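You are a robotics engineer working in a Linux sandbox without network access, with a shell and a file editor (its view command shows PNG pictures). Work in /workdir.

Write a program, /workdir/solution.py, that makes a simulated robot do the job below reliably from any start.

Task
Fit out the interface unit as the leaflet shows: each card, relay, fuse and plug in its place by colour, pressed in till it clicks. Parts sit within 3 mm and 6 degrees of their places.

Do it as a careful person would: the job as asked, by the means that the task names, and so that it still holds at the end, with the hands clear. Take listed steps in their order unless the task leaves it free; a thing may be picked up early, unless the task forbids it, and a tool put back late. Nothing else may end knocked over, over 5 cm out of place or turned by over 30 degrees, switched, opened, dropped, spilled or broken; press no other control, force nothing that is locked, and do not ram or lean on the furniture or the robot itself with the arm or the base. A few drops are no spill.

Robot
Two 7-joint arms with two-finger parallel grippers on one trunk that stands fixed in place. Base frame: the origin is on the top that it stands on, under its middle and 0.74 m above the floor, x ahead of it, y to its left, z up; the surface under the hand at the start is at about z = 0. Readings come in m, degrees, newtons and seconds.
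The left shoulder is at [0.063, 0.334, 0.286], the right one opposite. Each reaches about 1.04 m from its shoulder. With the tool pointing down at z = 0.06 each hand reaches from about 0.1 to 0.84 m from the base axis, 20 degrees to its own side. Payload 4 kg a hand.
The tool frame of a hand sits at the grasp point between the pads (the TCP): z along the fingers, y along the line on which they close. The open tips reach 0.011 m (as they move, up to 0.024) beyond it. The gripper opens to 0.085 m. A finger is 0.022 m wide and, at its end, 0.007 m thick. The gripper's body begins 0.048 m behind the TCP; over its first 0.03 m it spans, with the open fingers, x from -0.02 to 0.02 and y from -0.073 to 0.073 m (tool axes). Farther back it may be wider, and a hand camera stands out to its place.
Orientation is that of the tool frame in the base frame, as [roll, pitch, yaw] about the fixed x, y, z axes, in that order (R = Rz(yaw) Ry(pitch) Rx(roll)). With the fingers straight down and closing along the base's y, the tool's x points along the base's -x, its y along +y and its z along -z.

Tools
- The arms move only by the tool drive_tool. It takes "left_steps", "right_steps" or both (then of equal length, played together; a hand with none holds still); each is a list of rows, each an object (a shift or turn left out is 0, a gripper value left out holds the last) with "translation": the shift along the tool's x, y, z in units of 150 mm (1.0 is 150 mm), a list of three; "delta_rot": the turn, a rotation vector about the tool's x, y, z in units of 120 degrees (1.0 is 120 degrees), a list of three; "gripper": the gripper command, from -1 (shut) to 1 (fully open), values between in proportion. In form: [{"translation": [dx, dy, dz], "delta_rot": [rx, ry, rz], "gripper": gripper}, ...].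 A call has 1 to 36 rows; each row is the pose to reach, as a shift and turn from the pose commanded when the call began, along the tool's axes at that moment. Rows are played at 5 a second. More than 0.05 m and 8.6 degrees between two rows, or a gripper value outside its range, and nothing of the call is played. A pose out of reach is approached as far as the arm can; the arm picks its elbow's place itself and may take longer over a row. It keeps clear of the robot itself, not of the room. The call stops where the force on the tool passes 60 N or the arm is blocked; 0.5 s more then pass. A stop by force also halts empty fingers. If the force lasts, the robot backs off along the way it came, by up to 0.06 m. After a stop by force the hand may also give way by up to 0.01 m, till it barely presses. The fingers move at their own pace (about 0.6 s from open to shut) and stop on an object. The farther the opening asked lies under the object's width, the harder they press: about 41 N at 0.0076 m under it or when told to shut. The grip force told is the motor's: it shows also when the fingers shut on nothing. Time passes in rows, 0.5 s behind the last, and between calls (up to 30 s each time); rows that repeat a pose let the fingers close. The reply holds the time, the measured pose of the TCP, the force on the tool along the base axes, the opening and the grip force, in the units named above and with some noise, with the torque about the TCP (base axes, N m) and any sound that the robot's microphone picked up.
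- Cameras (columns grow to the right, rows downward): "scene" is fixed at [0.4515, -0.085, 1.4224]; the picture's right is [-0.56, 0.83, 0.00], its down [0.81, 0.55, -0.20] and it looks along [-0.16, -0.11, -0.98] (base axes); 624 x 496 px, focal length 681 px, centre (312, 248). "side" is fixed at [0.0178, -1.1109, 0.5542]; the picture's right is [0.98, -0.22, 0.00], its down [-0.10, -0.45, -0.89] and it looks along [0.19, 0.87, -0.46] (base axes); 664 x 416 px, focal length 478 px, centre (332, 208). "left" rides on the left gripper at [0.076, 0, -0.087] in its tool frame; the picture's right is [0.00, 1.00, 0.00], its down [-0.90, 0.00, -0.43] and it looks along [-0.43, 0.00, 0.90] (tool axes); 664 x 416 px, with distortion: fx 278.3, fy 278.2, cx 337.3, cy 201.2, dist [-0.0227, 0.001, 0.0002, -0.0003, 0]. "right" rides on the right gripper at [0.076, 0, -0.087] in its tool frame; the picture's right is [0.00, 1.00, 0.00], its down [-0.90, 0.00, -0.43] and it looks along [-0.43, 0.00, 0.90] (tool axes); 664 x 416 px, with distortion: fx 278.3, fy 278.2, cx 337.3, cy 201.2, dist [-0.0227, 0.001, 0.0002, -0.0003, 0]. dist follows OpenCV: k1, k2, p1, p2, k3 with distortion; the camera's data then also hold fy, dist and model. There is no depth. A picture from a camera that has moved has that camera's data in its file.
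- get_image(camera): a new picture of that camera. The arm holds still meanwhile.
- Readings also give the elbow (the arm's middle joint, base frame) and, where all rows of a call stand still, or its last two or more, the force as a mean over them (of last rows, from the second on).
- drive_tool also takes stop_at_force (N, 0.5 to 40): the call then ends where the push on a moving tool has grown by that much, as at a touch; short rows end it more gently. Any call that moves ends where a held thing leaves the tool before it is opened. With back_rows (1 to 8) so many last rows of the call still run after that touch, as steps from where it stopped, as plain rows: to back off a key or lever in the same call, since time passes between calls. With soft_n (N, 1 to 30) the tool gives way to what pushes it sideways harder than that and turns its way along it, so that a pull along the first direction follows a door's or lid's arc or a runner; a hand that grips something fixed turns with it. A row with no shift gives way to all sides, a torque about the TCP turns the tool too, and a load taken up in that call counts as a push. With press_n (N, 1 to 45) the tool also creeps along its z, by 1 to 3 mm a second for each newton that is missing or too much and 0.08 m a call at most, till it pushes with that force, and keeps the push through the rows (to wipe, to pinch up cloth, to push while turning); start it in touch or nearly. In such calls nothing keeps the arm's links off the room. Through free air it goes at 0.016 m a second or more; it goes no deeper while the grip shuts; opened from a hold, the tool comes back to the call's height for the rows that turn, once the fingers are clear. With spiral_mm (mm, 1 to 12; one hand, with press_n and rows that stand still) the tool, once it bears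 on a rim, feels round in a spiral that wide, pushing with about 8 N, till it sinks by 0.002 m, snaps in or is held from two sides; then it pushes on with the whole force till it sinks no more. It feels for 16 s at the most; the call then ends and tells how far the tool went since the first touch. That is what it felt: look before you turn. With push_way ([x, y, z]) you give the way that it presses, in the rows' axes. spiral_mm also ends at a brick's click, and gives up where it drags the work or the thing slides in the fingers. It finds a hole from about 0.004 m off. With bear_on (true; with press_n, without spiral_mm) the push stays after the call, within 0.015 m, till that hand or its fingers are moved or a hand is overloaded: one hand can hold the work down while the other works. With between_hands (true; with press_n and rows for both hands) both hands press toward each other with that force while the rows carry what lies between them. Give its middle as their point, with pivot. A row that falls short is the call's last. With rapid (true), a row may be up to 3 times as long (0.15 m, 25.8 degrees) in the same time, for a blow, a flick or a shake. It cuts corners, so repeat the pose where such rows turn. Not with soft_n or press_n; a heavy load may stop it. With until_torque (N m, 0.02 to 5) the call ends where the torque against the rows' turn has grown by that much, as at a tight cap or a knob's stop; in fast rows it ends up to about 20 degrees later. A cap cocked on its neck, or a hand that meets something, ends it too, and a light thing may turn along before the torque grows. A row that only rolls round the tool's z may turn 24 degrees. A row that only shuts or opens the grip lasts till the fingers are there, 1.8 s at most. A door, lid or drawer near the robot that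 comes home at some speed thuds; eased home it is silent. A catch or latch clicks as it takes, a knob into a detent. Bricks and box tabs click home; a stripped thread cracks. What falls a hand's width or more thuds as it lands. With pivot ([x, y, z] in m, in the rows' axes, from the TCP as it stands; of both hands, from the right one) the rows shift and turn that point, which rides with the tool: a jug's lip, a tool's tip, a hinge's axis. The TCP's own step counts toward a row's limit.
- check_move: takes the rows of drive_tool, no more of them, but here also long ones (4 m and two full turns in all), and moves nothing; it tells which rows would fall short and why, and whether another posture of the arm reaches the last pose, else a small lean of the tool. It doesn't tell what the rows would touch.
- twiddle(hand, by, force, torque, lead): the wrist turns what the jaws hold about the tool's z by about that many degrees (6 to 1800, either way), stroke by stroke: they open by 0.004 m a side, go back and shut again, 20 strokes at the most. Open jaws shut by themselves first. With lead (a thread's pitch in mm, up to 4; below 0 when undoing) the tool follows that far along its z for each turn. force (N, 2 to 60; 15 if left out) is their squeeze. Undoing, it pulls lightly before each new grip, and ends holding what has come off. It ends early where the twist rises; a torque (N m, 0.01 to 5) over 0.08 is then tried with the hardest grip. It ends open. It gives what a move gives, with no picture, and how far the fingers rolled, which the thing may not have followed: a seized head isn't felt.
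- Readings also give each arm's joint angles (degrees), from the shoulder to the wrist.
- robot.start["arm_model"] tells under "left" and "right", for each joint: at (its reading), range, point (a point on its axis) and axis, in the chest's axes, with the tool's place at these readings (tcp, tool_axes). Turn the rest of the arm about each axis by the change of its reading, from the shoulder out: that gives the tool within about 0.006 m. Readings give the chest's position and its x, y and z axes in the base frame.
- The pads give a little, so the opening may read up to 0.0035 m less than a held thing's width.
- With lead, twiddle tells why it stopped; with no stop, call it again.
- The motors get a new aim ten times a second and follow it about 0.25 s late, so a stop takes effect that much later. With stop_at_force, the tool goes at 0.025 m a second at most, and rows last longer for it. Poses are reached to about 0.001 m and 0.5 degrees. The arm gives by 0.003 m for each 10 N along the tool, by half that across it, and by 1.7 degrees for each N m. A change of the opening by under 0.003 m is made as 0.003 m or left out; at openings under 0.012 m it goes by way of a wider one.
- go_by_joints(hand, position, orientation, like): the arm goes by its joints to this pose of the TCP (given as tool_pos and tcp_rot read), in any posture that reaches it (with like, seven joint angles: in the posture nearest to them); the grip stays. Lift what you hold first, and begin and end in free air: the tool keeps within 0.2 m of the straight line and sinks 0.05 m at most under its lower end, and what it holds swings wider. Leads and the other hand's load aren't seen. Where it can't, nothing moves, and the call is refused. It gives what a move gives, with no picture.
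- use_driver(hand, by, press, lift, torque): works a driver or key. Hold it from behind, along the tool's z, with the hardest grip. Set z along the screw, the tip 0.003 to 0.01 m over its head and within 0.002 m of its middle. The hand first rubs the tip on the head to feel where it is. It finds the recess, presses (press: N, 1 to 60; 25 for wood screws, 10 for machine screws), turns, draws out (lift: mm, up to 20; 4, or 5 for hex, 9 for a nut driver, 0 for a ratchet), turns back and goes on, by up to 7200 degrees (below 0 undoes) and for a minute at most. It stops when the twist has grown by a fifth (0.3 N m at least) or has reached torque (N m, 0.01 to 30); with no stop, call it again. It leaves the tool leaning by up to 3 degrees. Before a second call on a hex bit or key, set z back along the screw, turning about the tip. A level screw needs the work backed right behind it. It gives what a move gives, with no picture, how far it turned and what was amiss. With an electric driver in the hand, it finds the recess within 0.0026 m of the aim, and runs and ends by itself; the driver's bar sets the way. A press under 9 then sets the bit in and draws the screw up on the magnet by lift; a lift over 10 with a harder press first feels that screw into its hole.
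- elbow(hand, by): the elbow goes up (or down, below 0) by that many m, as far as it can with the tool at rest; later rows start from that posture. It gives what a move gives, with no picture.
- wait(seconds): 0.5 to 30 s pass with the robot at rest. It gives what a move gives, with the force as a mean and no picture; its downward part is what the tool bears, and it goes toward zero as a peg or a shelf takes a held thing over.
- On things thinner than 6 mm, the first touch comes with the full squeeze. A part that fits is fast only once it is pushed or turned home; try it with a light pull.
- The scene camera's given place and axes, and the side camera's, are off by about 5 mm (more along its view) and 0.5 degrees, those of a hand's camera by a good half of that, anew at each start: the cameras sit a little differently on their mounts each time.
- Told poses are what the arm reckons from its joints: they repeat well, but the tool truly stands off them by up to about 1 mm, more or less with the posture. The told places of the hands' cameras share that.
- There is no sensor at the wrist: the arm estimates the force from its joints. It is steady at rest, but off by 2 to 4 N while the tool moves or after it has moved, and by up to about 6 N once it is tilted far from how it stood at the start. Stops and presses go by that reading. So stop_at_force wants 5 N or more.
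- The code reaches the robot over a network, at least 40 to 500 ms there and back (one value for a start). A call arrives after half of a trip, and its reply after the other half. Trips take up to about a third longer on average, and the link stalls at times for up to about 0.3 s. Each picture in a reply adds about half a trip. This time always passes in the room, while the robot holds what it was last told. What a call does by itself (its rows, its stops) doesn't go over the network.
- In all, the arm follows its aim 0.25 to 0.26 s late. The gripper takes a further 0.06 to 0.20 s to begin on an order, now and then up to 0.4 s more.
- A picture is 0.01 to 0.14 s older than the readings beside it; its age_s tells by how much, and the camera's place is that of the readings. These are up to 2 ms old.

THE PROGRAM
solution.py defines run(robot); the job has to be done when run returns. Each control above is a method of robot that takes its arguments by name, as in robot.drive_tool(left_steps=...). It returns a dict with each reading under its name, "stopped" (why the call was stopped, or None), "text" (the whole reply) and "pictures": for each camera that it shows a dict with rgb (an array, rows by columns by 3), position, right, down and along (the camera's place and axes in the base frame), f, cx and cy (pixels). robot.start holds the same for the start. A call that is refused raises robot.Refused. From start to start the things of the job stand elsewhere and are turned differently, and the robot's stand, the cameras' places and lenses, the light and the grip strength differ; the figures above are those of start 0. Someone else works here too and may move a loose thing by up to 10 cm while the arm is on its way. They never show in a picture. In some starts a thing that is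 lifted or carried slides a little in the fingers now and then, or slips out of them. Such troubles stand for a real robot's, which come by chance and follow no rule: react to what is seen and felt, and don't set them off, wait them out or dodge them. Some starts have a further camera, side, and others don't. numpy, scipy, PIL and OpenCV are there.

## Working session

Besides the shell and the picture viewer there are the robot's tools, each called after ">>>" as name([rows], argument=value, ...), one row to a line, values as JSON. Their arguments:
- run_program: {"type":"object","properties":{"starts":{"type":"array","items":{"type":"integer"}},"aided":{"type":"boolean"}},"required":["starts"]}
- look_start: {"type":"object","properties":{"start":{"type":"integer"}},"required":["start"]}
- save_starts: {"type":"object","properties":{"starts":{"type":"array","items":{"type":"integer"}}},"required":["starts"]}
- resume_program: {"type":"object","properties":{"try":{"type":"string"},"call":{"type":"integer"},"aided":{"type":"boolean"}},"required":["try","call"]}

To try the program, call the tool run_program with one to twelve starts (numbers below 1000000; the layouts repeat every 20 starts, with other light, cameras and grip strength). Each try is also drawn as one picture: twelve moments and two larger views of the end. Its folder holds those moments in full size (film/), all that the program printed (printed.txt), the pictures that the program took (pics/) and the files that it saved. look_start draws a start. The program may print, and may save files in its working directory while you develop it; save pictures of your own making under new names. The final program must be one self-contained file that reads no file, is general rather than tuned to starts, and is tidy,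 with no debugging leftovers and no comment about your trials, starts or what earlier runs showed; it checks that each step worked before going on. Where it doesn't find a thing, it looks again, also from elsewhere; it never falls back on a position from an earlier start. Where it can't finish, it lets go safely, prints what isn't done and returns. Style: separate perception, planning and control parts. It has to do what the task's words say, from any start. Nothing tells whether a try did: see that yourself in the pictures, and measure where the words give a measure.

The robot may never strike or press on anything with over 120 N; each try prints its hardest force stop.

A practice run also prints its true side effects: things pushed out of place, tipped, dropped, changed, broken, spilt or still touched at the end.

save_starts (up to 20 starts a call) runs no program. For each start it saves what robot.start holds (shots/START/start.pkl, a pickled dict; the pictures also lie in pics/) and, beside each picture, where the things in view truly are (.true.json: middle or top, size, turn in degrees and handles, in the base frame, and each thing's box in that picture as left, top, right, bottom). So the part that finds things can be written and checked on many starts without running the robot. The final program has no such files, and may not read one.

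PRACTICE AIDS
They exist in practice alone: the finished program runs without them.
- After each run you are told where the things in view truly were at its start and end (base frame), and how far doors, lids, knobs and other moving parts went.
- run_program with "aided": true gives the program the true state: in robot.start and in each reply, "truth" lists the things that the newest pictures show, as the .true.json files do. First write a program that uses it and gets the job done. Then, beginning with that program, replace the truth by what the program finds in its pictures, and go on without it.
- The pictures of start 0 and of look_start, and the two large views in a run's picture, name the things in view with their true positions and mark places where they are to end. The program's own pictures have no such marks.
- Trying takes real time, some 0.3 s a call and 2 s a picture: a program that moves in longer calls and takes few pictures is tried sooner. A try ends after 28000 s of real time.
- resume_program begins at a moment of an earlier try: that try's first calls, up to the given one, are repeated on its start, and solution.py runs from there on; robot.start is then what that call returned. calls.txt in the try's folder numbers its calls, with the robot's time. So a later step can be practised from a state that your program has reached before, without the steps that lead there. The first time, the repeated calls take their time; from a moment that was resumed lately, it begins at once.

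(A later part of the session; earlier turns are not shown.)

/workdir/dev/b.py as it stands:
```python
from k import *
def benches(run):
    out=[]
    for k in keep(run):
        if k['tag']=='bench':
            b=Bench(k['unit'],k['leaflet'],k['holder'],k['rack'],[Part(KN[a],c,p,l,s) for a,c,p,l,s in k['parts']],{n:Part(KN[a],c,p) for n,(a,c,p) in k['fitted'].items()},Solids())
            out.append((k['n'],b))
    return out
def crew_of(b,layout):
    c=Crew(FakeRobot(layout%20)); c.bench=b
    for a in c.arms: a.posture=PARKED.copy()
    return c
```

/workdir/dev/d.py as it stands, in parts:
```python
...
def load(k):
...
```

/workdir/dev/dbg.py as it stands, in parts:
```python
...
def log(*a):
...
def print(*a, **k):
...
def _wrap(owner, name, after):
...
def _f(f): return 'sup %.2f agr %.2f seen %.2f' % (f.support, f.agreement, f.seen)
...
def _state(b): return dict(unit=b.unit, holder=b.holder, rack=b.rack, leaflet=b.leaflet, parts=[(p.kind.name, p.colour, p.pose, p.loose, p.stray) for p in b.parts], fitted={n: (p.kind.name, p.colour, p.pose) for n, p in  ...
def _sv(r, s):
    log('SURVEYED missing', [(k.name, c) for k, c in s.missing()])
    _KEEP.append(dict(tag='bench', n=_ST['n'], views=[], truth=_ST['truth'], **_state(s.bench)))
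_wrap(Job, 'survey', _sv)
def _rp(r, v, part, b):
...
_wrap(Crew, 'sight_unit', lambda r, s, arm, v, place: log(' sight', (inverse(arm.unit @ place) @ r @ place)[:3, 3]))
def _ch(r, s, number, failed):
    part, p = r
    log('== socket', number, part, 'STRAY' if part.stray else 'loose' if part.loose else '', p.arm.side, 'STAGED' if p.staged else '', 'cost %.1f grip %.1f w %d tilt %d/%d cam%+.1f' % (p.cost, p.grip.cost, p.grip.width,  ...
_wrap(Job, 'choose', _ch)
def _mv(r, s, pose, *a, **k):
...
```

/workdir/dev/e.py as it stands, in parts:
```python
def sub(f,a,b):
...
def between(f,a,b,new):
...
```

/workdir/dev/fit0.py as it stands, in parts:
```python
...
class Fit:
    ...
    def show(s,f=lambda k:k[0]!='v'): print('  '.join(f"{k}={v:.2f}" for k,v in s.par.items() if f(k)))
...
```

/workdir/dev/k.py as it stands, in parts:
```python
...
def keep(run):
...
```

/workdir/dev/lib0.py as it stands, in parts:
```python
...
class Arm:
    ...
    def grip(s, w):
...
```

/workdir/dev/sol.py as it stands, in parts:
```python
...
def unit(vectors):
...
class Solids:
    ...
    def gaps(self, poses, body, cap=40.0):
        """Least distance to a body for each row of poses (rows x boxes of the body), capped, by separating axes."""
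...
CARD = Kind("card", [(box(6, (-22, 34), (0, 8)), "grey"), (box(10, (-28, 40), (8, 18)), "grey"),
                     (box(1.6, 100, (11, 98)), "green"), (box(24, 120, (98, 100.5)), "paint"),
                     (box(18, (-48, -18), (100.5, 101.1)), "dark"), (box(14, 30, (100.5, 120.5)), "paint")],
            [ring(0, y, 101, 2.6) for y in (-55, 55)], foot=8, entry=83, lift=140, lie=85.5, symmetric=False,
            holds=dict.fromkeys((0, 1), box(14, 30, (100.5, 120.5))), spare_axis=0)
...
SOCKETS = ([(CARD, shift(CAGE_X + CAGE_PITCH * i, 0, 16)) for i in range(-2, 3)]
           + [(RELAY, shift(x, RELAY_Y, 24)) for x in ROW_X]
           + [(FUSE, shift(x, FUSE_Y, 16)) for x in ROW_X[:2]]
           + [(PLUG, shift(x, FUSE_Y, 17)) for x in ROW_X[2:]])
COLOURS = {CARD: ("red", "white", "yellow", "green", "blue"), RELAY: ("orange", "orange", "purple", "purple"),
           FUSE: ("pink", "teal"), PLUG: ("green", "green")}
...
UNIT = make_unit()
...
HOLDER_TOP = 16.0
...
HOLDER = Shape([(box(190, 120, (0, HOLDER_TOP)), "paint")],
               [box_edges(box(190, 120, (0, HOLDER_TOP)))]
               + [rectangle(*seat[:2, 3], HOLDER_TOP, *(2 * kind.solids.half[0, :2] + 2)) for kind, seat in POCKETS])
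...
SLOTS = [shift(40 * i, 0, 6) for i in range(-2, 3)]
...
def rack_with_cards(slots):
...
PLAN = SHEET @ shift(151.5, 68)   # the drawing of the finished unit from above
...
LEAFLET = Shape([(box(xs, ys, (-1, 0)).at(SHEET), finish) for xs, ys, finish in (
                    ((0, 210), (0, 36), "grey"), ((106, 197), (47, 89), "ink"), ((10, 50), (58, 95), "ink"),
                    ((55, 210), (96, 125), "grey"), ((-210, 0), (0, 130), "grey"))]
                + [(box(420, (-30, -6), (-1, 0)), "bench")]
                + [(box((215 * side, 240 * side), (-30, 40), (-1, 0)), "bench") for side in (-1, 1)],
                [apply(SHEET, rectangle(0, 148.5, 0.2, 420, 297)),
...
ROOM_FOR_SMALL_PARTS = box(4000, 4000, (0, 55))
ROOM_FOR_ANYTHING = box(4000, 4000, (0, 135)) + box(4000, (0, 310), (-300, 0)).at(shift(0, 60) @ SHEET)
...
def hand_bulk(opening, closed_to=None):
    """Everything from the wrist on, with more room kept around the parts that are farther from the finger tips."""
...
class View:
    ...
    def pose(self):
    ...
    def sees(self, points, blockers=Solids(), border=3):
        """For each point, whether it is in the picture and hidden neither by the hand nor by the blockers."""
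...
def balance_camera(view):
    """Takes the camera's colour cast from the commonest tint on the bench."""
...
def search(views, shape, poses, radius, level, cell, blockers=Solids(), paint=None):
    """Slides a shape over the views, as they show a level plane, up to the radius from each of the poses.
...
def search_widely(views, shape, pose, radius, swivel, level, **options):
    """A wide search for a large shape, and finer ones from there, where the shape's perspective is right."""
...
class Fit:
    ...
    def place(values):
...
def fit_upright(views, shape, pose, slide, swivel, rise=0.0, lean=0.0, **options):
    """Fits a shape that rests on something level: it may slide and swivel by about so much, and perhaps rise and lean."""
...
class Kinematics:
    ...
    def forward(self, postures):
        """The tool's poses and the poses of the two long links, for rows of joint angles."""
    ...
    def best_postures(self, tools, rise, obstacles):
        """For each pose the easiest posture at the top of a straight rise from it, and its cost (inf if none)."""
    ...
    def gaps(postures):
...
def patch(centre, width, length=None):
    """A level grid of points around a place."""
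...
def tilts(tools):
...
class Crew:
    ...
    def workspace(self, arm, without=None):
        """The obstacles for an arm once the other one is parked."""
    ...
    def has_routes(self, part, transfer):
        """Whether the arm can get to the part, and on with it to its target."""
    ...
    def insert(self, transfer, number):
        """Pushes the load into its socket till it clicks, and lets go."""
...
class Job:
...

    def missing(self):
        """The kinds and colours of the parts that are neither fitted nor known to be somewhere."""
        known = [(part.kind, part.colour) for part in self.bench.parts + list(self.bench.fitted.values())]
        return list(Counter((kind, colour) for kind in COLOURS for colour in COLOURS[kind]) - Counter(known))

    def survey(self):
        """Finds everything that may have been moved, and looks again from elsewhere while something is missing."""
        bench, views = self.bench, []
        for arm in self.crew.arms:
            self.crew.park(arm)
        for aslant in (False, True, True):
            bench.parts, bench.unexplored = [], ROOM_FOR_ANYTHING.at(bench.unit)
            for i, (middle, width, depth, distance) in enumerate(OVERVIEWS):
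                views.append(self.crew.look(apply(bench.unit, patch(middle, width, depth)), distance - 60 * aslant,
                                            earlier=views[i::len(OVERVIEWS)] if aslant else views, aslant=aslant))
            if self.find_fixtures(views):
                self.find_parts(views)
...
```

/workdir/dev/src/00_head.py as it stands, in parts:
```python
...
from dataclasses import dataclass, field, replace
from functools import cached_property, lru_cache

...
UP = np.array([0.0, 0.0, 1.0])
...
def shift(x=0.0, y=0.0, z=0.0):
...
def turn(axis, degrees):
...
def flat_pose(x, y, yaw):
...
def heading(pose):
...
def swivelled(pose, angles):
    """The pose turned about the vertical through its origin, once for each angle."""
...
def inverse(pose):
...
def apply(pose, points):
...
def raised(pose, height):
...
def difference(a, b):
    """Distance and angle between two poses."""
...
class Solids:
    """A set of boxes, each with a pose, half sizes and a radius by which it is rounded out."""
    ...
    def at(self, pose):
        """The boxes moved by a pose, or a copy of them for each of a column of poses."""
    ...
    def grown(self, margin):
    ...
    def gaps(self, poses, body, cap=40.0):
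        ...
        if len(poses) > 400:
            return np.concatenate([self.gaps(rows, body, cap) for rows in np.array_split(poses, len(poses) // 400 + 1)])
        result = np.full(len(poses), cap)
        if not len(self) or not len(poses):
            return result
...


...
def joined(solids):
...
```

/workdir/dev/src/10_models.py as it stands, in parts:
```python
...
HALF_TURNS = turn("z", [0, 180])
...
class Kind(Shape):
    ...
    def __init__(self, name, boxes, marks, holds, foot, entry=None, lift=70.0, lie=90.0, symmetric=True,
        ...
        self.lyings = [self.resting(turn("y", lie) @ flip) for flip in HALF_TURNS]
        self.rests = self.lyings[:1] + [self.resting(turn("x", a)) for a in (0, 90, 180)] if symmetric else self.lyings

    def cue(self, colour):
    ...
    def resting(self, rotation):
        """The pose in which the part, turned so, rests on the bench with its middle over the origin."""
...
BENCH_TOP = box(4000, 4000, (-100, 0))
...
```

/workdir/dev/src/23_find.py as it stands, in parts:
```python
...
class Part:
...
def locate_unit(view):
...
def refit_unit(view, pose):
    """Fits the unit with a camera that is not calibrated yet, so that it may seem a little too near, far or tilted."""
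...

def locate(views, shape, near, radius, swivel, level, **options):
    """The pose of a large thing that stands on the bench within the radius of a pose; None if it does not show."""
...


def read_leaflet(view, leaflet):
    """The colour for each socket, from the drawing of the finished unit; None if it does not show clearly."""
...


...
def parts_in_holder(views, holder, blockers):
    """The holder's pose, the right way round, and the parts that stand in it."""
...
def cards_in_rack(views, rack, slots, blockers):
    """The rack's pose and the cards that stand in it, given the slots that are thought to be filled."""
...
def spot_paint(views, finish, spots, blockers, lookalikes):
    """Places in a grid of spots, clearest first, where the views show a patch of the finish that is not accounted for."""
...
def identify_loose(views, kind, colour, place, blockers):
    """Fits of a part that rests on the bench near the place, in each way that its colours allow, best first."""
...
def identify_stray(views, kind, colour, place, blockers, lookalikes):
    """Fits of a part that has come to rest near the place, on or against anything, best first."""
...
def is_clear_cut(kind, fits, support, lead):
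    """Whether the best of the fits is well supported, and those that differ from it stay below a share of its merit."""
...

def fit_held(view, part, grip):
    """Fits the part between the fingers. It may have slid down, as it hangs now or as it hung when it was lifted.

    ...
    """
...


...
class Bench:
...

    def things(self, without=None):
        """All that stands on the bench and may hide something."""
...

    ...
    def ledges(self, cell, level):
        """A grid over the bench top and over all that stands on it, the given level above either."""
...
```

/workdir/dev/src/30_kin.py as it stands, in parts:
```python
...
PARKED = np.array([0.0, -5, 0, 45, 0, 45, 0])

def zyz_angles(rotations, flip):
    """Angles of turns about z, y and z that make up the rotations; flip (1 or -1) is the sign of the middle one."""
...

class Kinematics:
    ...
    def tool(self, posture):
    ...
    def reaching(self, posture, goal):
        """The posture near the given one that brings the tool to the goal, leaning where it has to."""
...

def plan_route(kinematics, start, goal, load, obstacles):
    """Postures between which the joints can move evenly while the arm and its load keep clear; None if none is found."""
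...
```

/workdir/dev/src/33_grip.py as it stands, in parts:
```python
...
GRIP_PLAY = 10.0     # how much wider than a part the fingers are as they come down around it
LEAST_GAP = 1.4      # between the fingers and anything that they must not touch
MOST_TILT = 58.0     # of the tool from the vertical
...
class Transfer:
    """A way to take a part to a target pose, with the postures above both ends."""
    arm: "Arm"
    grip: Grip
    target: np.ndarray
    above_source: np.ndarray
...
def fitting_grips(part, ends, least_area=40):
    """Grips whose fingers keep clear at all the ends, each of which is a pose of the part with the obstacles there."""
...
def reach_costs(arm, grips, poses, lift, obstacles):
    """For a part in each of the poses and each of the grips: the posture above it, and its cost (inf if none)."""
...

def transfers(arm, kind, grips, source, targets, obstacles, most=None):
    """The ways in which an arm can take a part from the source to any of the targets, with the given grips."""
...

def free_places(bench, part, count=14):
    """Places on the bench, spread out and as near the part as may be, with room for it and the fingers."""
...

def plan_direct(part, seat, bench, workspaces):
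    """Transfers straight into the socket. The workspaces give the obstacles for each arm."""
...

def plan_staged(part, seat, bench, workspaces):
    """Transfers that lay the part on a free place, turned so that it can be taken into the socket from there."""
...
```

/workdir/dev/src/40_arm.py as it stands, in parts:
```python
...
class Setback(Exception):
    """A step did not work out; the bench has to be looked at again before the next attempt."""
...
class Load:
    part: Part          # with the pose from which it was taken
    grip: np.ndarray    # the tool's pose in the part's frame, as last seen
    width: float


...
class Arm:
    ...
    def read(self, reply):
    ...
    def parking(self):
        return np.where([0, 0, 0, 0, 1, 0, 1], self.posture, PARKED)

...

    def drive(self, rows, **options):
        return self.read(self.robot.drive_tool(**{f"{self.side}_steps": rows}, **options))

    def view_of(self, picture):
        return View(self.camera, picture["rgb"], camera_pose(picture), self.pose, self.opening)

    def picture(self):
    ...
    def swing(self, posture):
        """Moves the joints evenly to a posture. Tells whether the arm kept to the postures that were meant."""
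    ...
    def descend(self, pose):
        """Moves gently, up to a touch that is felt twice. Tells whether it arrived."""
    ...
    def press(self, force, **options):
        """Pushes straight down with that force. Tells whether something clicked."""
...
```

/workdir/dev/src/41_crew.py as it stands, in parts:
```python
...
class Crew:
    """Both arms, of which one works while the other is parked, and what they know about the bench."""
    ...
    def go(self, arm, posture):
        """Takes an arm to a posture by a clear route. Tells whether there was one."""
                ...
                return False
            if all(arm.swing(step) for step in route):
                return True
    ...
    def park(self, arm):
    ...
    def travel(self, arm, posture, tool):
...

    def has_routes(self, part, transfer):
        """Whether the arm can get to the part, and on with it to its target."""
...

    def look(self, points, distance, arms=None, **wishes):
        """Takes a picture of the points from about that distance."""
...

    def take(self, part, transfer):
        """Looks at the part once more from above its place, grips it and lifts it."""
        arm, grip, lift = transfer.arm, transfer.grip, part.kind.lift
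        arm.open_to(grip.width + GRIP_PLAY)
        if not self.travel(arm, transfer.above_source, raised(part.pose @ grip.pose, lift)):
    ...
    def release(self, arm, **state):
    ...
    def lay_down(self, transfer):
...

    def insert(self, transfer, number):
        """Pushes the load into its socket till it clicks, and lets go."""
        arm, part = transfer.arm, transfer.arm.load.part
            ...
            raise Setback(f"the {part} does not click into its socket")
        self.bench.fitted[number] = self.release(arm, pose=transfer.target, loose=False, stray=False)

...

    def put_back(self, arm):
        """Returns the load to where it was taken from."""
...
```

```bash
cd /workdir && cat > /tmp/a.py <<'E'
import sys; sys.path.insert(0,'/workdir/dev')
from b import *
for n,b in benches('030_start107')[-3:]:
    c=crew_of(b,107); p=b.parts[-1]; print(n,[str(p) for p in b.parts])
    p=[p for p in b.parts if p.loose][0]; print(p.pose)
    ws={a:c.workspace(a,p) for a in c.arms}
    for pl in (plan_direct,plan_staged,plan_clearing):
        P=sorted(pl(p,b.unit@SOCKETS[12][1],b,ws),key=lambda p:p.cost); print(pl.__name__,len(P))
        for t in P[:5]: print('  ',t.arm.side,'%.1f'%t.cost,t.grip.axis,int(tilts(p.pose@t.grip.pose)),t.above_source,c.has_routes(p,t))
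a=c.right; q=np.array([156.1,50.9,41.6,142.2,-1.1,43.2,-140.5]); ob=c.workspace(a,p)
tools,links=a.kinematics.forward(q); H=hand_bulk(15)
print(tools[0]); print([ob[i].gaps(tools[:,None]@H.poses,H,40)[0].round(1) for i in range(len(ob))],[ob[i].gaps(links,a.kinematics.links,40)[0].round(1) for i in range(len(ob))])
print(a.kinematics.limits)
E
python3 /tmp/a.py
```

```text
422 ['green plug', 'green plug']
[[  -0.5     0.     -0.87  157.5 ]
 [  -0.87   -0.      0.5  -258.85]
 [   0.      1.      0.     13.5 ]
 [   0.      0.      0.      1.  ]]
plan_direct 1
   right 4.8 0 55 [ 154.28   51.64   39.58  140.59   -0.66   44.05 -142.34] False
plan_staged 15
   left 8.6 2 40 [ 63.86  40.73   0.   107.91 -80.28  32.69 127.05] True
   left 8.6 2 40 [ 63.86  40.73   0.   107.91 -80.28  32.69 127.05] True
   right 8.7 2 40 [  86.99   42.79   46.69  128.58  -18.     61.17 -143.47] True
   right 8.7 2 40 [  86.99   42.79   46.69  128.58  -18.     61.17 -143.47] True
   right 8.7 2 40 [  86.99   42.79   46.69  128.58  -18.     61.17 -143.47] True
plan_clearing 292
   left 9.2 0 15 [ 76.13  56.01   0.    56.5  -11.03  78.18 -43.07] True
   left 9.3 0 15 [ 76.13  56.01   0.    56.5  -11.03  78.18 -43.07] True
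   left 9.3 0 15 [ 76.13  56.01   0.    56.5  -11.03  78.18 -43.07] True
   left 9.3 0 15 [ 76.13  56.01   0.    56.5  -11.03  78.18 -43.07] True
   left 9.3 0 15 [ 76.13  56.01   0.    56.5  -11.03  78.18 -43.07] True
461 ['green plug']
[[  -0.49    0.     -0.87  157.52]
 [  -0.87   -0.      0.49 -259.07]
 [   0.      1.      0.     13.5 ]
 [   0.      0.      0.      1.  ]]
plan_direct 1
   right 4.8 0 55 [ 154.56   51.65   39.58  140.73   -0.69   43.92 -142.33] False
plan_staged 15
   left 8.6 2 40 [ 63.95  40.68   0.   108.02  99.35 -32.5  -52.87] True
   left 8.6 2 40 [ 63.95  40.68   0.   108.02  99.35 -32.5  -52.87] True
   right 8.7 2 40 [  87.15   42.77   46.7   128.64  -17.93   61.08 -143.4 ] True
   right 8.7 2 40 [  87.15   42.77   46.7   128.64  -17.93   61.08 -143.4 ] True
   right 8.7 2 40 [  87.15   42.77   46.7   128.64  -17.93   61.08 -143.4 ] True
plan_clearing 290
   left 9.2 0 15 [ 76.12  56.01   0.    56.5  -11.08  78.13 -43.3 ] True
   left 9.3 0 15 [ 76.12  56.01   0.    56.5  -11.08  78.13 -43.3 ] True
   left 9.3 0 15 [ 76.12  56.01   0.    56.5  -11.08  78.13 -43.3 ] True
   left 9.3 0 15 [ 76.12  56.01   0.    56.5  -11.08  78.13 -43.3 ] True
   left 9.3 0 15 [ 76.12  56.01   0.    56.5  -11.08  78.13 -43.3 ] True
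488 ['green plug']
[[  -0.47    0.     -0.88  157.4 ]
 [  -0.88   -0.      0.47 -259.38]
 [   0.      1.      0.     13.5 ]
 [   0.      0.      0.      1.  ]]
plan_direct 1
   right 5.0 0 55 [ 156.09   52.12   39.25  141.32   -1.07   42.91 -142.28] True
plan_staged 34
   left 8.3 2 45 [ 62.19  41.66   0.   111.69  86.17 -35.82 -39.26] True
   right 8.4 2 45 [  86.34   45.9    43.87  125.42  -16.02   64.87 -145.08] True
   left 8.5 2 45 [ 62.19  41.66   0.   111.69  86.17 -35.82 -39.26] True
   left 8.5 2 40 [ 64.5   40.34  -0.   108.94  96.81 -31.3  -52.09] True
   right 8.5 2 45 [  86.34   45.9    43.87  125.42  -16.02   64.87 -145.08] True
plan_clearing 284
   left 9.2 0 15 [ 76.02  55.85   0.    56.86 -11.38  77.66 -44.69] True
   left 9.3 0 15 [ 76.02  55.85   0.    56.86 -11.38  77.66 -44.69] True
   left 9.3 0 15 [ 76.02  55.85   0.    56.86 -11.38  77.66 -44.69] True
   left 9.3 0 15 [ 76.02  55.85   0.    56.86 -11.38  77.66 -44.69] True
   left 9.3 0 15 [ 76.02  55.85   0.    56.86 -11.38  77.66 -44.69] True
[[   0.51   -0.48    0.71  122.8 ]
 [  -0.28   -0.88   -0.39 -240.26]
 [   0.81    0.     -0.58   96.14]
 [   0.      0.      0.      1.  ]]
[np.int64(4), np.int64(40), np.int64(40), np.int64(40), np.int64(40), np.int64(40), np.int64(40), np.int64(40), np.int64(40), np.int64(40), np.int64(40), np.int64(40), np.int64(40), np.int64(40), np.int64(40), np.int64(40), np.int64(40), np.int64(40), np.int64(40), np.int64(40), np.int64(40), np.int64(40), np.int64(40), np.int64(40), np.int64(40), np.int64(40), np.int64(40), np.int64(40), np.int64(40), np.int64(40), np.int64(40), np.int64(40), np.int64(40), np.int64(40), np.int64(40), np.int64(40), np.int64(40), np.int64(40), np.int64(40), np.int64(40), np.int64(40), np.int64(40), np.int64(40), np.int64(40), np.int64(40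), np.int64(40), np.int64(40), np.int64(40), np.int64(40), np.int64(40), np.int64(40), np.int64(40), np.int64(40), np.int64(40), np.int64(40), np.int64(40), np.int64(40), np.int64(40), np.int64(40), np.int64(40), np.int64(40), np.int64(40), np.int64(40), np.int64(40), np.int64(40), np.int64(40), np.int64(40), np.int64(40), np.int64(40), np.int64(40), np.int64(40), np.int64(40), np.int64(40), np.int64(40), np.int64(40), np.int64(40), np.int64(40), np.int64(40), np.int64(40), np.int64(40), np.int64(40), np.int64(40), np.int64(40), np.int64(40), np.int64(40), np.int64(40), np.int64(40), np.int64(40), np.int64(40), np.int64(40), np.int64(40), np.int64(40), np.int64(40), np.int64(40), np.int64(40), np.int64(40), np.int64(40), np.int64(40)] [np.int64(40), np.int64(40), np.int64(40), np.int64(40), np.int64(40), np.int64(40), np.int64(40), np.int64(34), np.int64(40), np.int64(40), np.int64(40), np.int64(40), np.int64(40), np.int64(40), np.int64(40), np.int64(40), np.int64(40), np.int64(40), np.int64(40), np.int64(40), np.int64(40), np.int64(40), np.int64(40), np.int64(40), np.int64(40), np.int64(40), np.int64(40), np.int64(40), np.int64(40), np.int64(40), np.int64(40), np.int64(40), np.int64(40), np.int64(40), np.int64(40), np.int64(40), np.int64(40), np.int64(40), np.int64(40), np.int64(40), np.int64(40), np.int64(40), np.int64(40), np.int64(40), np.int64(40), np.int64(40), np.int64(40), np.int64(40), np.int64(40), np.int64(40), np.int64(40), np.int64(40), np.int64(40), np.int64(40), np.int64(40), np.int64(40), np.int64(40), np.int64(40), np.int64(40), np.int64(40), np.int64(40), np.int64(40), np.int64(40), np.int64(40), np.int64(40), np.int64(40), np.int64(40), np.int64(40), np.int64(40), np.int64(40), np.int64(40), np.int64(40), np.int64(40), np.int64(40), np.int64(40), np.int64(40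), np.int64(40), np.int64(40), np.int64(40), np.int64(40), np.int64(40), np.int64(40), np.int64(40), np.int64(40), np.int64(40), np.int64(40), np.int64(40), np.int64(40), np.int64(40), np.int64(40), np.int64(40), np.int64(40), np.int64(40), np.int64(40), np.int64(40), np.int64(40), np.int64(40), np.int64(40)]
[[-175.  175.]
 [-126.  126.]
 [-175.  175.]
 [   2.  145.]
 [-175.  175.]
 [-117.  117.]
 [-175.  175.]]
```

```bash
cd /workdir/dev && cp -r src src_bak_030 && cat > /tmp/ed.py <<'E'
import sys; sys.path.insert(0,'/workdir/dev')
from e import *
sub('00_head.py','result = np.full(len(poses), cap)','result = np.full(len(poses), float(cap))')
sub('33_grip.py','LEAST_GAP = 1.4 ','LEAST_GAP = 2.0 ')
between('30_kin.py','def plan_route(',None,'''def waypoints(kinematics, start, goal):
    """Ever more postures by way of which an arm may get from one to the other, and how much room it is to keep."""

    def displaced(offsets, postures=(start, goal, (start + goal) / 2)):
        return [kinematics.reaching(posture, shift(*offset) @ kinematics.tool(posture))
                for offset in offsets for posture in postures]

    nodes = [start, goal, parked_like(start), parked_like(goal)] + displaced([(0, 0, z) for z in (50, 110, 200)])
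    yield nodes, 1.0
    nodes += displaced([(x, y, z) for x, y in ((90, 0), (-70, 0), (30, 90), (30, -90)) for z in (90, 220)])
    nodes += displaced([(0, 0, 350)])
    yield nodes, 1.0
    nodes += displaced([(x, y, 15) for x in (-40, 0, 40) for y in (-40, 0, 40)], (start, goal))
    yield nodes, 0.5


def plan_route(kinematics, start, goal, load, obstacles):
    """Low postures between which the joints can move evenly while the arm and its load keep clear, or None."""

    def gaps(postures):
        tools, links = kinematics.forward(postures)
        return np.minimum(obstacles.gaps(tools[:, None] @ load.poses, load, 25),
                          obstacles.gaps(links, kinematics.links, 25))

    end_gaps = gaps([start, goal])
    end_points = kinematics.forward([start, goal])[0][:, :3, 3]

    def is_clear(a, b, room):
        postures = np.linspace(a, b, int(np.abs(a - b).max() / 2) + 3)
        away = np.linalg.norm(kinematics.forward(postures)[0][:, None, :3, 3] - end_points, axis=-1)
        return (gaps(postures) >= np.minimum(18 * room, (end_gaps - 1.5 + 0.15 * room ** 2 * away).min(1))).all()

    for nodes, room in waypoints(kinematics, start, goal):
        climbs = np.maximum(kinematics.forward(nodes)[0][:, 2, 3] - end_points[:, 2].max(), 0)
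        queue, reached = [(0.0, 0.0, (0,))], set()
        while queue:
            _, length, path = heapq.heappop(queue)
            last = path[-1]
            if last in reached or (len(path) > 1 and not is_clear(nodes[path[-2]], nodes[last], room)):
                continue
            if last == 1:
                return [nodes[i] for i in path[1:]]
            reached.add(last)
            for i in set(range(len(nodes))) - reached:
                total = length + np.linalg.norm(nodes[i] - nodes[last]) + 10 + 0.2 * climbs[i]
                heapq.heappush(queue, (total + np.linalg.norm(nodes[i] - goal), total, path + (i,)))
    return None


def route_height(kinematics, route):
    """How high the tool gets on a route."""
    return kinematics.forward(np.linspace(route[:-1], route[1:], 10).reshape(-1, 7))[0][:, 2, 3].max()


''')
sub('30_kin.py','''def zyz_angles(''','''def parked_like(posture):
    """The folded posture that leaves the two rolling joints of the wrist as they are."""
    return np.where([0, 0, 0, 0, 1, 0, 1], posture, PARKED)


def zyz_angles(''')
sub('30_kin.py','''    nodes = [start, goal, parked_like(start), parked_like(goal)] + displaced([(0, 0, z) for z in (50, 110, 200)])
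''','''    nodes = [start, goal] + [np.r_[posture[0], parked_like(posture)[1:]] for posture in (start, goal)]
    nodes += displaced([(0, 0, z) for z in (50, 110, 200)])
''')
sub('40_arm.py','return np.where([0, 0, 0, 0, 1, 0, 1], self.posture, PARKED)','return parked_like(self.posture)')
sub('40_arm.py','''    def drive(self''','''    def stands_as_in(self, posture):
        """Whether the tool and the links are where the posture puts them; joints that are in line may differ."""
        tools, links = self.kinematics.forward([self.posture, posture])
        return max(difference(*tools)) < 4 and np.abs(links[0] - links[1])[:, :3, 3].max() < 30

    def drive(self''')
sub('41_crew.py','if all(arm.swing(step) for step in route):','if all(arm.swing(step) for step in route) or arm.stands_as_in(posture):')
between('41_crew.py','    def has_routes(','    def look(','''    def route_cost(self, part, transfer):
        """More the higher the part has to be carried; inf if the arm cannot get to it, or on with it to its target."""
        arm, grip = transfer.arm, transfer.grip
        laden = hand_bulk(grip.width) + part.kind.solids.at(inverse(grip.pose))
        route = plan_route(arm.kinematics, transfer.above_source, transfer.above_target, laden, self.workspace(arm, part))
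        if not route or not plan_route(arm.kinematics, arm.posture, transfer.above_source,
                                       hand_bulk(grip.width + GRIP_PLAY), self.workspace(arm)):
            return np.inf
        ends = [transfer.above_source, transfer.above_target]
        climb = route_height(arm.kinematics, ends[:1] + route) - arm.kinematics.forward(ends)[0][:, 2, 3].max()
        return max(climb - 70, 0) / 120

''')
between('33_grip.py','def plan_staged(',None,'''def plan_staged(part, seat, bench, workspaces, rests):
    """Transfers that lay the part on a free place, on a side from which it can be taken into the socket there."""
    kind, plans = part.kind, []
    layings = np.concatenate([shift(*place) @ turn("z", np.arange(0, 360, 30)) for place in free_places(bench, part)])
    for rest in rests:
        places, onward = layings @ rest, {}
        grips = fitting_grips(part, [(part.pose, bench.obstacles(part)), (rest, BENCH_TOP)], least_area=12)
        for target in seat @ kind.turns if grips else []:
            onward_grips = fitting_grips(part, [(target, bench.obstacles(part)), (rest, BENCH_TOP)])
            for arm, obstacles in workspaces.items():
                for way in transfers(arm, kind, onward_grips, target, places, obstacles, most=4):
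                    onward[way.target.tobytes()] = min(way.cost, onward.get(way.target.tobytes(), np.inf))
        good = sorted(places, key=lambda place: onward.get(place.tobytes(), np.inf))[:min(40, len(onward))]
        for arm, obstacles in workspaces.items() if good else []:
            plans += [replace(way, cost=onward[way.target.tobytes()] + 0.4 * way.cost + 1, staged=True)
                      for way in transfers(arm, kind, grips, part.pose, np.array(good), obstacles, most=8)]
    return plans


def plan_clearing(part, bench, workspaces):
    """Transfers that get the part out of a tight spot and onto a free place elsewhere, whichever side comes to rest."""
    kind, plans = part.kind, []
    places = [place for place in free_places(bench, part, 8) if np.linalg.norm(place - part.centre) > 70]
    layings = np.concatenate([shift(*place) @ turn("z", np.arange(0, 360, 60)) for place in places])
    for rest in kind.lyings + kind.perches:
        grips = fitting_grips(part, [(part.pose, bench.obstacles(part)), (rest, BENCH_TOP)], least_area=12)
        for arm, obstacles in workspaces.items():
            plans += transfers(arm, kind, grips, part.pose, layings @ rest, obstacles, most=4)
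    return [replace(plan, cost=0.4 * plan.cost + 10, staged=True) for plan in plans]


def plan_transfers(part, seat, bench, workspaces):
    """Sets of transfers for a part, the more direct ones first, each with the cost up to which it is good enough."""
    yield plan_direct(part, seat, bench, workspaces), 7.5
    yield plan_staged(part, seat, bench, workspaces, part.kind.lyings), 12
    yield plan_staged(part, seat, bench, workspaces, part.kind.perches), np.inf
    yield plan_clearing(part, bench, workspaces), np.inf


''')
sub('10_models.py','''        self.rests = self.lyings[:1] + [self.resting(turn("x", a)) for a in (0, 90, 180)] if symmetric else self.lyings
''','''        standings = [self.resting(turn("x", angle)) for angle in (0, 90, 180) if symmetric]
        self.perches = [rest @ flip for rest in standings for flip in HALF_TURNS]   # on a narrow side
        self.rests = self.lyings[:1] + standings if symmetric else self.lyings       # all that look different
''')
E
python3 /tmp/ed.py && python3 build.py
```

```text
1852 lines
```

```bash
cd /workdir/dev && cat > src/42_survey.py <<'E'
# ======================================================================================================================
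# Control: looking around
# ======================================================================================================================

# Stretches of the bench that one picture covers, in the unit's frame: middle, width, depth and the camera's distance.
OVERVIEWS = [((330, -20, 0), 400, 480, 440), ((130, -190, 0), 400, 200, 420), ((30, 60, 0), 500, 260, 440),
             ((-270, -40, 80), 360, 400, 380)]


class Surveyor:
    """Takes the hand cameras to where perception needs pictures from, and keeps the knowledge of the bench fresh."""

    def __init__(self, crew):
        self.crew, self.bench, self.look = crew, crew.bench, crew.look
        self.slots = SLOTS       # those of the rack that are thought to hold a card
        self.up_to_date = False

    def find_unit(self):
        views = []
        for y in (0, 150, -150, 0, 300, -300):
            views.append(self.look(patch((310, y, 0), 300, 760), 440, [self.crew.right], earlier=views))
            balance_camera(views[-1])
            fit = locate_unit(views[-1])
            if fit.support > 0.5:
                self.bench.unit = flat_pose(*fit.pose[:2, 3], heading(fit.pose))
                self.bench.unexplored = ROOM_FOR_ANYTHING.at(self.bench.unit)
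                return
        raise Setback("the unit does not show")

    def calibrate(self, arm):
        """Learns how the arm's camera sits and where the unit is for this arm, from several pictures of the unit."""
        views, good = [], []
        for _ in range(7):
            views.append(self.look(apply(self.bench.unit, patch((20, 0, 35), 260, 140)), 255, [arm], earlier=views))
            if arm is self.crew.left and len(views) == 1:
                balance_camera(views[0])
            fit = relocate_unit(views[-1], self.bench.unit)
            if fit.support > 0.5:
                good.append((views[-1], fit))
            if len(good) >= 3:
                arm.unit, misfit = calibrate(*zip(*good[-3:]))
                if misfit < 0.6:
                    self.bench.unit = arm.unit
                    return
        raise Setback(f"the {arm.side} camera cannot be calibrated")

    def read_leaflet(self):
        """The colour of the part for each socket."""
        views, plan = [], self.bench.leaflet @ PLAN
        for _ in range(4):
            views.append(self.look(apply(plan, patch((0, 0, 4), 110, 60)), 210, earlier=views, line=-plan[:3, 2]))
            colours = read_leaflet(views[-1], fit_upright(views[-1:], LEAFLET, self.bench.leaflet, 3, 0.5).pose)
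            if colours:
                return colours
        raise Setback("the leaflet cannot be read")

    def distrust(self):
        """Notes that things may no longer be where they were seen."""
        if self.up_to_date:
            self.slots, self.up_to_date = self.bench.filled_slots(), False

    def survey(self):
        """Finds everything that can be moved, and looks again from elsewhere while something is missing."""
        bench, views = self.bench, []
        for arm in self.crew.arms:
            self.crew.park(arm)
        for aslant in (False, True, True):
            bench.parts, bench.unexplored = [], ROOM_FOR_ANYTHING.at(bench.unit)
            for i, (middle, width, depth, distance) in enumerate(OVERVIEWS):
                views.append(self.look(apply(bench.unit, patch(middle, width, depth)), distance - 60 * aslant,
                                       earlier=views[i::len(OVERVIEWS)] if aslant else views, aslant=aslant))
            found = self.find_fixtures(views)
            if found:
                self.find_parts(views)
                if not bench.missing():
                    break
        if not found:
            raise Setback("the leaflet, the holder or the rack does not show")
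        bench.unexplored, self.up_to_date = Solids(), True

    def find_fixtures(self, views):
        """Locates the leaflet, the rack and the holder. Tells whether all three showed."""
        bench = self.bench
        range_of_rack = (bench.unit @ shift(-250, -20), (250, 350), 90) if bench.rack is None else (bench.rack, 130, 45)
        bench.leaflet = bench.holder = bench.rack = None
        bench.leaflet = locate(views, LEAFLET, bench.unit @ shift(100, 160), (150, 400), 45, 25, bench.things())
        level, paint = (106, COLOURS[CARD]) if self.slots else (40, "rose")
        bench.rack = locate(views, rack_with_cards(self.slots), *range_of_rack, level, bench.things(), paint)
        if bench.leaflet is None or bench.rack is None:
            return False
        cards = joined(CARD.solids.at(bench.rack @ slot) for slot in SLOTS if bench.lacks(CARD))
        bench.holder = locate(views, HOLDER, bench.unit @ shift(250, -20), (250, 350), 90, HOLDER_TOP,
                              bench.things() + cards, "rose")
        bench.unexplored = ROOM_FOR_SMALL_PARTS + cards
        return bench.holder is not None

    def find_parts(self, overviews):
        """Looks into the rack and the holder, then on the bench for what is missing, and at last on top of things."""
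        bench = self.bench
        if bench.lacks(CARD):
            view = self.look(apply(bench.rack, patch((0, 0, 108), 190, 130)), 240, earlier=overviews[len(OVERVIEWS):])
            bench.rack, cards = cards_in_rack([view], bench.rack, self.slots, replace(bench, rack=None).things())
            bench.parts += cards
        close = [self.look(apply(bench.holder, patch((0, 0, 40), 170, 100)), 220, earlier=overviews[len(OVERVIEWS):])]
        bench.holder, parts = parts_in_holder(close, bench.holder, replace(bench, holder=None).things())
        bench.parts += parts
        for spots, blockers in ((bench.spots(3, 12), bench.things().grown(4)), (bench.ledges(3, 12), bench.things())):
            for kind, colour in sorted(bench.missing(), key=lambda need: -need[0].height):
                cue = kind.cue(colour)
                for place in spot_paint(overviews + close, cue, spots, blockers, bench.lookalikes(cue)):
                    is_new = all(np.linalg.norm(part.centre - place) > 22 for part in bench.parts)
                    if is_new and (kind, colour) in bench.missing():
                        bench.parts += self.inspect(kind, colour, place, close)

    def inspect(self, kind, colour, place, close):
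        """The part at a place, if any, as seen from two sides or more. Adds its pictures to the close views."""
        points, distance = patch(place, kind.height + 20), 175 + 0.8 * kind.height
        blockers, lookalikes = self.bench.things() + BENCH_TOP, self.bench.lookalikes(kind.cue(colour))
        views = [view for view in close if np.linalg.norm(view.eye - place) < distance + 70
                 and view.sees(points, blockers).all()][-1:] or [self.look(points, distance)]
        for strictness in (1.0, 0.9, 0.7):
            views.append(self.look(points, distance, earlier=views, aslant=True))
            close += [view for view in views if view not in close]
            fits = identify_loose(views, kind, colour, place, blockers)
            if is_clear_cut(kind, fits, 0.5 * strictness, 0.87):
                return [Part(kind, colour, fits[0].pose, loose=True)]
            if len(views) > 2:
                fits = identify_stray(views, kind, colour, place, blockers, lookalikes)
                if not fits or fits[0].merit < 0.15:
                    break
                if is_clear_cut(kind, fits, 0.55 * strictness, 0.9 / strictness ** 0.5):
                    return [Part(kind, colour, fits[0].pose, loose=True, stray=True)]
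        return []

    def check_unit(self):
        """Looks the unit over, and strikes off each fitted part that none of the pictures shows in its seat."""
        bench, views, doubtful = self.bench, [], dict(self.bench.fitted)
        while doubtful and len(views) < 6:
            first = next(iter(doubtful.values()))
            views.append(self.look(patch(first.centre + 15 * UP, 60), 200 + first.kind.height / 2, earlier=views))
            doubtful = {number: part for number, part in doubtful.items()
                        if not is_in_place(views[-1], part, bench.things(part, unit_as_it_looks=True))}
        for number in doubtful:
            del bench.fitted[number]
            self.distrust()


E
cat > src/50_job.py <<'E'
# ======================================================================================================================
# The job
# ======================================================================================================================

ATTEMPTS = 8   # at one step, each with a fresh look at the bench
LAYINGS = 4    # how often in a row a part may be laid down to be taken in another way


class Job:
    def __init__(self, robot):
        self.crew = Crew(robot)
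        self.bench = self.crew.bench
        self.surveyor = Surveyor(self.crew)
        self.colours = []   # for each socket, from the leaflet
        self.failed = []    # the transfers that went wrong

    def do(self):
        self.surveyor.find_unit()
        for arm in (self.crew.right, self.crew.left):
            self.surveyor.calibrate(arm)
        if not self.persist(self.read_leaflet):
            return
        for _ in range(2):
            for number in self.empty_sockets():
                self.persist(self.fill, number)
            self.surveyor.check_unit()
            if not self.empty_sockets():
                break

    def persist(self, step, *arguments):
        """Tries a step till it works, starting anew with empty hands after each setback. Tells whether it worked."""
        setbacks = Counter()
        while setbacks.total() < ATTEMPTS and max(setbacks.values(), default=0) < ATTEMPTS / 2:
            try:
                self.crew.unload()
                if not self.surveyor.up_to_date:
                    self.surveyor.survey()
                step(*arguments)
                return True
            except Setback as setback:
                print(f"Setback: {setback}.")
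                setbacks[str(setback)] += 1
                self.surveyor.distrust()
        return False

    def read_leaflet(self):
        self.colours = self.surveyor.read_leaflet()

    def fill(self, number):
        """Brings a part of the right kind and colour into a socket, by way of the bench if it has to be turned."""
        kind, seat = SOCKETS[number]
        for _ in range(LAYINGS + 1):
            parts = [part for part in self.bench.parts if part.kind is kind and part.colour == self.colours[number]]
            transfer = choose_transfer(parts, self.bench.unit @ seat, self.crew, self.failed)
            if transfer is None:
                raise Setback(f"no {self.colours[number]} {kind.name} can be {'reached' if parts else 'found'}")
            self.failed.append(transfer)
            self.crew.take(transfer)
            if transfer.staged:
                self.crew.lay_down(transfer)
                self.failed.remove(transfer)
            else:
                self.bench.fitted[number] = self.crew.insert(transfer)
                self.failed.clear()
                return
        raise Setback(f"the {self.colours[number]} {kind.name} cannot be turned to suit its socket")

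    def empty_sockets(self):
        return [number for number in range(len(SOCKETS)) if number not in self.bench.fitted]

    def leave(self):
        """Puts down whatever is still held, and folds the arms away."""
        for step in (self.crew.unload, *(partial(self.crew.park, arm) for arm in self.crew.arms)):
            try:
                step()
            except Setback as setback:
                print(f"While leaving, {setback}.")

    def report(self):
        if not self.colours:
            return "Not done: no part is fitted."
        left = [f"the {self.colours[i]} {SOCKETS[i][0].name} (place {i + 1})" for i in self.empty_sockets()]
        return f"Not done: {', '.join(left)}." if left else "Done: every part has clicked in and shows in its place."


def run(robot):
    job = Job(robot)
    try:
        job.do()
    except Setback as setback:
        print(f"Giving up: {setback}.")
    finally:
        job.leave()
        print(job.report())
E
cat > /tmp/ed.py <<'E'
import sys; sys.path.insert(0,'/workdir/dev')
from e import *
sub('00_head.py','import cached_property, lru_cache','import cached_property, lru_cache, partial')
between('23_find.py','def locate(','def read_leaflet(','''def relocate_unit(view, pose):
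    """Fits the unit near a known pose, after a search around it if the camera is too far off for a fit alone."""
    fit = refit_unit(view, pose)
    if fit.support > 0.55:
        return fit
    return refit_unit(view, search([view], UNIT, swivelled(pose, np.arange(-3, 3.1, 0.5)), 20, 28, 1.5)[0][1])


def locate(views, shape, near, radius, swivel, level, blockers, paint=None):
    """The pose of a large thing that stands on the bench within the radius of a pose; None if it does not show."""
    guess = search_widely(views, shape, near, radius, swivel, level, blockers=blockers, paint=paint)
    fit = fit_upright(views, shape, guess, 4, 1.5, blockers=blockers, paint=paint)
    return fit.pose if fit.support > 0.2 and fit.agreement > 0.5 else None


''')
sub('23_find.py','''def fit_held(''','''def is_in_place(view, part, blockers):
    """Whether the view shows a fitted part where it should be."""
    fit = fit_upright([view], part.kind, part.pose, 1.5, 2, 1, 1, paint=part.colour, blockers=blockers)
    distance, angle = difference(fit.pose, part.pose)
    return fit.seen > 0.25 and fit.support > 0.3 and fit.agreement > 0.45 and distance < 3 and angle < 6


def fit_held(''')
sub('42_survey.py','bench.things(part, unit_as_it_looks=True))}','bench.in_unit(without=part))}')
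sub('23_find.py','''    def things(self, without=None):''','''    def missing(self):
        """The kinds and colours of the parts that are neither fitted nor known to be somewhere."""
        known = [(part.kind, part.colour) for part in self.parts + list(self.fitted.values())]
        return list(Counter((kind, colour) for kind in COLOURS for colour in COLOURS[kind]) - Counter(known))

    def lacks(self, kind):
        return any(own is kind for own, _ in self.missing())

    def filled_slots(self):
        return [slot for slot in SLOTS if any(difference(self.rack @ slot, part.pose)[0] < 12 for part in self.parts)]

    def in_unit(self, without=None):
        """The unit as it looks, with the parts that are in it."""
        return UNIT.solids.at(self.unit) + joined(part.bulk for part in self.fitted.values() if part is not without)

    def things(self, without=None):''')
# transfers carry their part
sub('33_grip.py','''    arm: "Arm"
    grip: Grip
''','''    part: Part
    arm: "Arm"
    grip: Grip
''')
between('33_grip.py','def transfers(','def free_places(','''def transfers(part, arm, grips, targets, obstacles, most=None):
    """The ways in which an arm can take a part to any of the targets, with the given grips or the best few of them."""
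    if not grips or not len(targets):
        return []
    (starts,), (costs,) = reach_costs(arm, grips, part.pose[None], part.kind.lift, obstacles)
    costs = costs + [grip.cost for grip in grips]
    chosen = [i for i in np.argsort(costs)[:most] if np.isfinite(costs[i])]
    if not chosen:
        return []
    ends, end_costs = reach_costs(arm, [grips[i] for i in chosen], np.array(targets), part.kind.lift, obstacles)
    totals = costs[chosen] + end_costs + np.abs(ends - starts[chosen]).max(-1) / 250
    return [Transfer(part, arm, grips[chosen[j]], targets[i], starts[chosen[j]], ends[i, j], totals[i, j])
            for i, j in zip(*np.nonzero(np.isfinite(totals)))]


''')
between('33_grip.py','def plan_direct(',None,'''def layouts(places, rest, step):
    """Poses of a part that rests in one way on each of the places, turned in steps of so many degrees."""
    return [shift(*place) @ turn("z", yaw) @ rest for place in places for yaw in range(0, 360, step)]


def plan_direct(part, seat, bench, workspaces):
    """Transfers straight into the socket. The workspaces give the obstacles for each arm."""
    plans = []
    for target in seat @ part.kind.turns:
        grips = fitting_grips(part, [(part.pose, bench.obstacles(part)), (target, bench.obstacles(part))])
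        for arm, obstacles in workspaces.items():
            plans += transfers(part, arm, grips, [target], obstacles)
    return plans


def plan_staged(part, seat, bench, workspaces, rests):
    """Transfers that lay the part on a free place, turned so that it can be taken into the socket from there."""
    places, plans = free_places(bench, part), []
    for rest in rests:
        stages, onward = layouts(places, rest, 30), {}
        grips = fitting_grips(part, [(part.pose, bench.obstacles(part)), (rest, BENCH_TOP)], least_area=12)
        for target in seat @ part.kind.turns if grips else []:
            onward_grips = fitting_grips(part, [(target, bench.obstacles(part)), (rest, BENCH_TOP)])
            for arm, obstacles in workspaces.items():
                for way in transfers(replace(part, pose=target), arm, onward_grips, stages, obstacles, most=4):
                    onward[id(way.target)] = min(way.cost, onward.get(id(way.target), np.inf))
        good = sorted((stage for stage in stages if id(stage) in onward), key=lambda stage: onward[id(stage)])[:40]
        for arm, obstacles in workspaces.items():
            plans += [replace(way, cost=onward[id(way.target)] + 0.4 * way.cost + 1, staged=True)
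                      for way in transfers(part, arm, grips, good, obstacles, most=8)]
    return plans


def plan_clearing(part, bench, workspaces):
    """Transfers that get the part out of a tight spot and onto a free place elsewhere, whichever side comes to rest."""
    places, plans = [place for place in free_places(bench, part, 8) if np.linalg.norm(place - part.centre) > 70], []
    for rest in part.kind.lyings + part.kind.perches:
        grips = fitting_grips(part, [(part.pose, bench.obstacles(part)), (rest, BENCH_TOP)], least_area=12)
        for arm, obstacles in workspaces.items():
            plans += transfers(part, arm, grips, layouts(places, rest, 60), obstacles, most=4)
    return [replace(plan, cost=0.4 * plan.cost + 10, staged=True) for plan in plans]


def plan_transfers(part, seat, bench, workspaces):
    """Sets of transfers for a part, the more direct ones first, each with the cost up to which it is good enough."""
    yield plan_direct(part, seat, bench, workspaces), 7.5
    yield plan_staged(part, seat, bench, workspaces, part.kind.lyings), 12
    yield plan_staged(part, seat, bench, workspaces, part.kind.perches), np.inf
    yield plan_clearing(part, bench, workspaces), np.inf


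def route_cost(transfer, crew):
    """More the higher the part has to be carried; inf if the arm cannot get to it, or on with it to its target."""
    part, arm, grip = transfer.part, transfer.arm, transfer.grip
    start, goal, kinematics = transfer.above_source, transfer.above_target, arm.kinematics
    laden = hand_bulk(grip.width) + part.kind.solids.at(inverse(grip.pose))
    route = plan_route(kinematics, start, goal, laden, crew.workspace(arm, part))
    if not route or not plan_route(kinematics, arm.posture, start, hand_bulk(grip.width + GRIP_PLAY), crew.workspace(arm)):
        return np.inf
    climb = route_height(kinematics, [start] + route) - kinematics.forward([start, goal])[0][:, 2, 3].max()
    return max(climb - 70, 0) / 120


def choose_transfer(parts, seat, crew, failed):
    """The best transfer of one of the parts toward the seat, unlike those that failed; None if there is none."""

    def rating(plan):
        repeats = sum(old.arm is plan.arm and difference(old.grip.pose, plan.grip.pose)[1] < 12 for old in failed)
        return plan.cost + 0.7 * plan.arm.is_parked + 1.2 * repeats + 2.5 * (plan.part.stray and not plan.staged)

    best, least = None, np.inf
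    for sets in zip(*(plan_transfers(part, seat, crew.bench, {arm: crew.workspace(arm, part) for arm in crew.arms})
                      for part in parts)):
        tried = Counter()
        for plan in sorted((plan for plans, _ in sets for plan in plans), key=rating):
            if rating(plan) < least and tried[plan.arm, plan.grip] < 2 and tried.total() < 10:
                tried[plan.arm, plan.grip] += 1
                cost = rating(plan) + route_cost(plan, crew)
                if cost < least:
                    best, least = plan, cost
        if least < sets[0][1]:
            break
    return best


''')
between('41_crew.py','    def route_cost(','    def look(','')
sub('41_crew.py','''    def take(self, part, transfer):
        """Looks at the part once more from above its place, grips it and lifts it."""
        arm, grip, lift = transfer.arm, transfer.grip, part.kind.lift
''','''    def take(self, transfer):
        """Looks at the part once more from above its place, grips it and lifts it."""
        part, arm, grip, lift = transfer.part, transfer.arm, transfer.grip, transfer.part.kind.lift
''')
sub('41_crew.py','''    def insert(self, transfer, number):
        """Pushes the load into its socket till it clicks, and lets go."""''','''    def insert(self, transfer):
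        """Pushes the load into its socket till it clicks, and lets go. Returns the fitted part."""''')
sub('41_crew.py','self.bench.fitted[number] = self.release(','return self.release(')
between('41_crew.py','    def put_back(',None,'''    def unload(self):
        """Returns whatever is held to where it was taken from, or else sets it down on what is below it."""
        for arm in self.arms:
            if arm.load:
                part, goal = arm.load.part, arm.load.part.pose @ arm.load.grip
                postures, costs = arm.kinematics.best_postures(goal[None], part.kind.lift, self.workspace(arm))
                if not (np.isfinite(costs[0]) and self.travel(arm, postures[0], raised(goal, part.kind.lift))):
                    goal = raised(arm.pose, -arm.pose[2, 3])
                if not arm.descend(goal) and not part.loose:
                    arm.press(12, spiral_mm=3)
                self.release(arm)


''')
sub('40_arm.py','''        return self.read(self.robot.drive_tool(**{f"{self.side}_steps": rows}, **options))
''','''        try:
            return self.read(self.robot.drive_tool(**{f"{self.side}_steps": rows}, **options))
        except self.robot.Refused as refusal:
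            raise Setback(f"a move of the {self.side} arm was refused: {refusal}") from refusal
''')
s=open('/workdir/dev/src/40_arm.py').read().rstrip('\n')+'\n\n\n'; open('/workdir/dev/src/40_arm.py','w').write(s)
# debugging wrapper
sub('dbg.py',"[(k.name, c) for k, c in s.missing()]","[(k.name, c) for k, c in s.bench.missing()]")
sub('dbg.py',"_wrap(Job, 'survey', _sv)","_wrap(Surveyor, 'survey', _sv)")
sub('dbg.py','''def _ch(r, s, number, failed):
    part, p = r
    log('== socket', number,''','''def _ch(p, parts, seat, crew, failed):
    _KEEP.append(dict(tag='bench', n=_ST['n'], views=[], truth=_ST['truth'], postures=[a.posture for a in crew.arms], seat=seat, **_state(crew.bench)))
    if p is None: return
    part = p.part
    log('== socket', len(crew.bench.fitted),''')
sub('dbg.py',"_wrap(Job, 'choose', _ch)","""_wrap(G, 'choose_transfer', _ch)
def _ip(r, v, part, b):
    fit = fit_upright([v], part.kind, part.pose, 1.5, 2, 1, 1, paint=part.colour, blockers=b)
    log('inplace', r, part, _f(fit), '%.1f %.1f' % difference(fit.pose, part.pose))
_wrap(G, 'is_in_place', _ip)""")
E
python3 /tmp/ed.py && python3 build.py && python3 --version && grep -n "stray" src/*.py | cut -c1-170
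```

```text
1947 lines
Python 3.13.15
src/23_find.py:12:    stray: bool = False   # it is loose and has come to rest on or against something else than the bench
src/23_find.py:129:def identify_stray(views, kind, colour, place, blockers, lookalikes):
src/33_grip.py:193:        return plan.cost + 0.7 * plan.arm.is_parked + 1.2 * repeats + 2.5 * (plan.part.stray and not plan.staged)
src/41_crew.py:107:        self.bench.parts.append(self.release(arm, pose=transfer.target, loose=True, stray=False))
src/41_crew.py:122:        return self.release(arm, pose=transfer.target, loose=False, stray=False)
src/42_survey.py:128:                fits = identify_stray(views, kind, colour, place, blockers, lookalikes)
src/42_survey.py:132:                    return [Part(kind, colour, fits[0].pose, loose=True, stray=True)]
```

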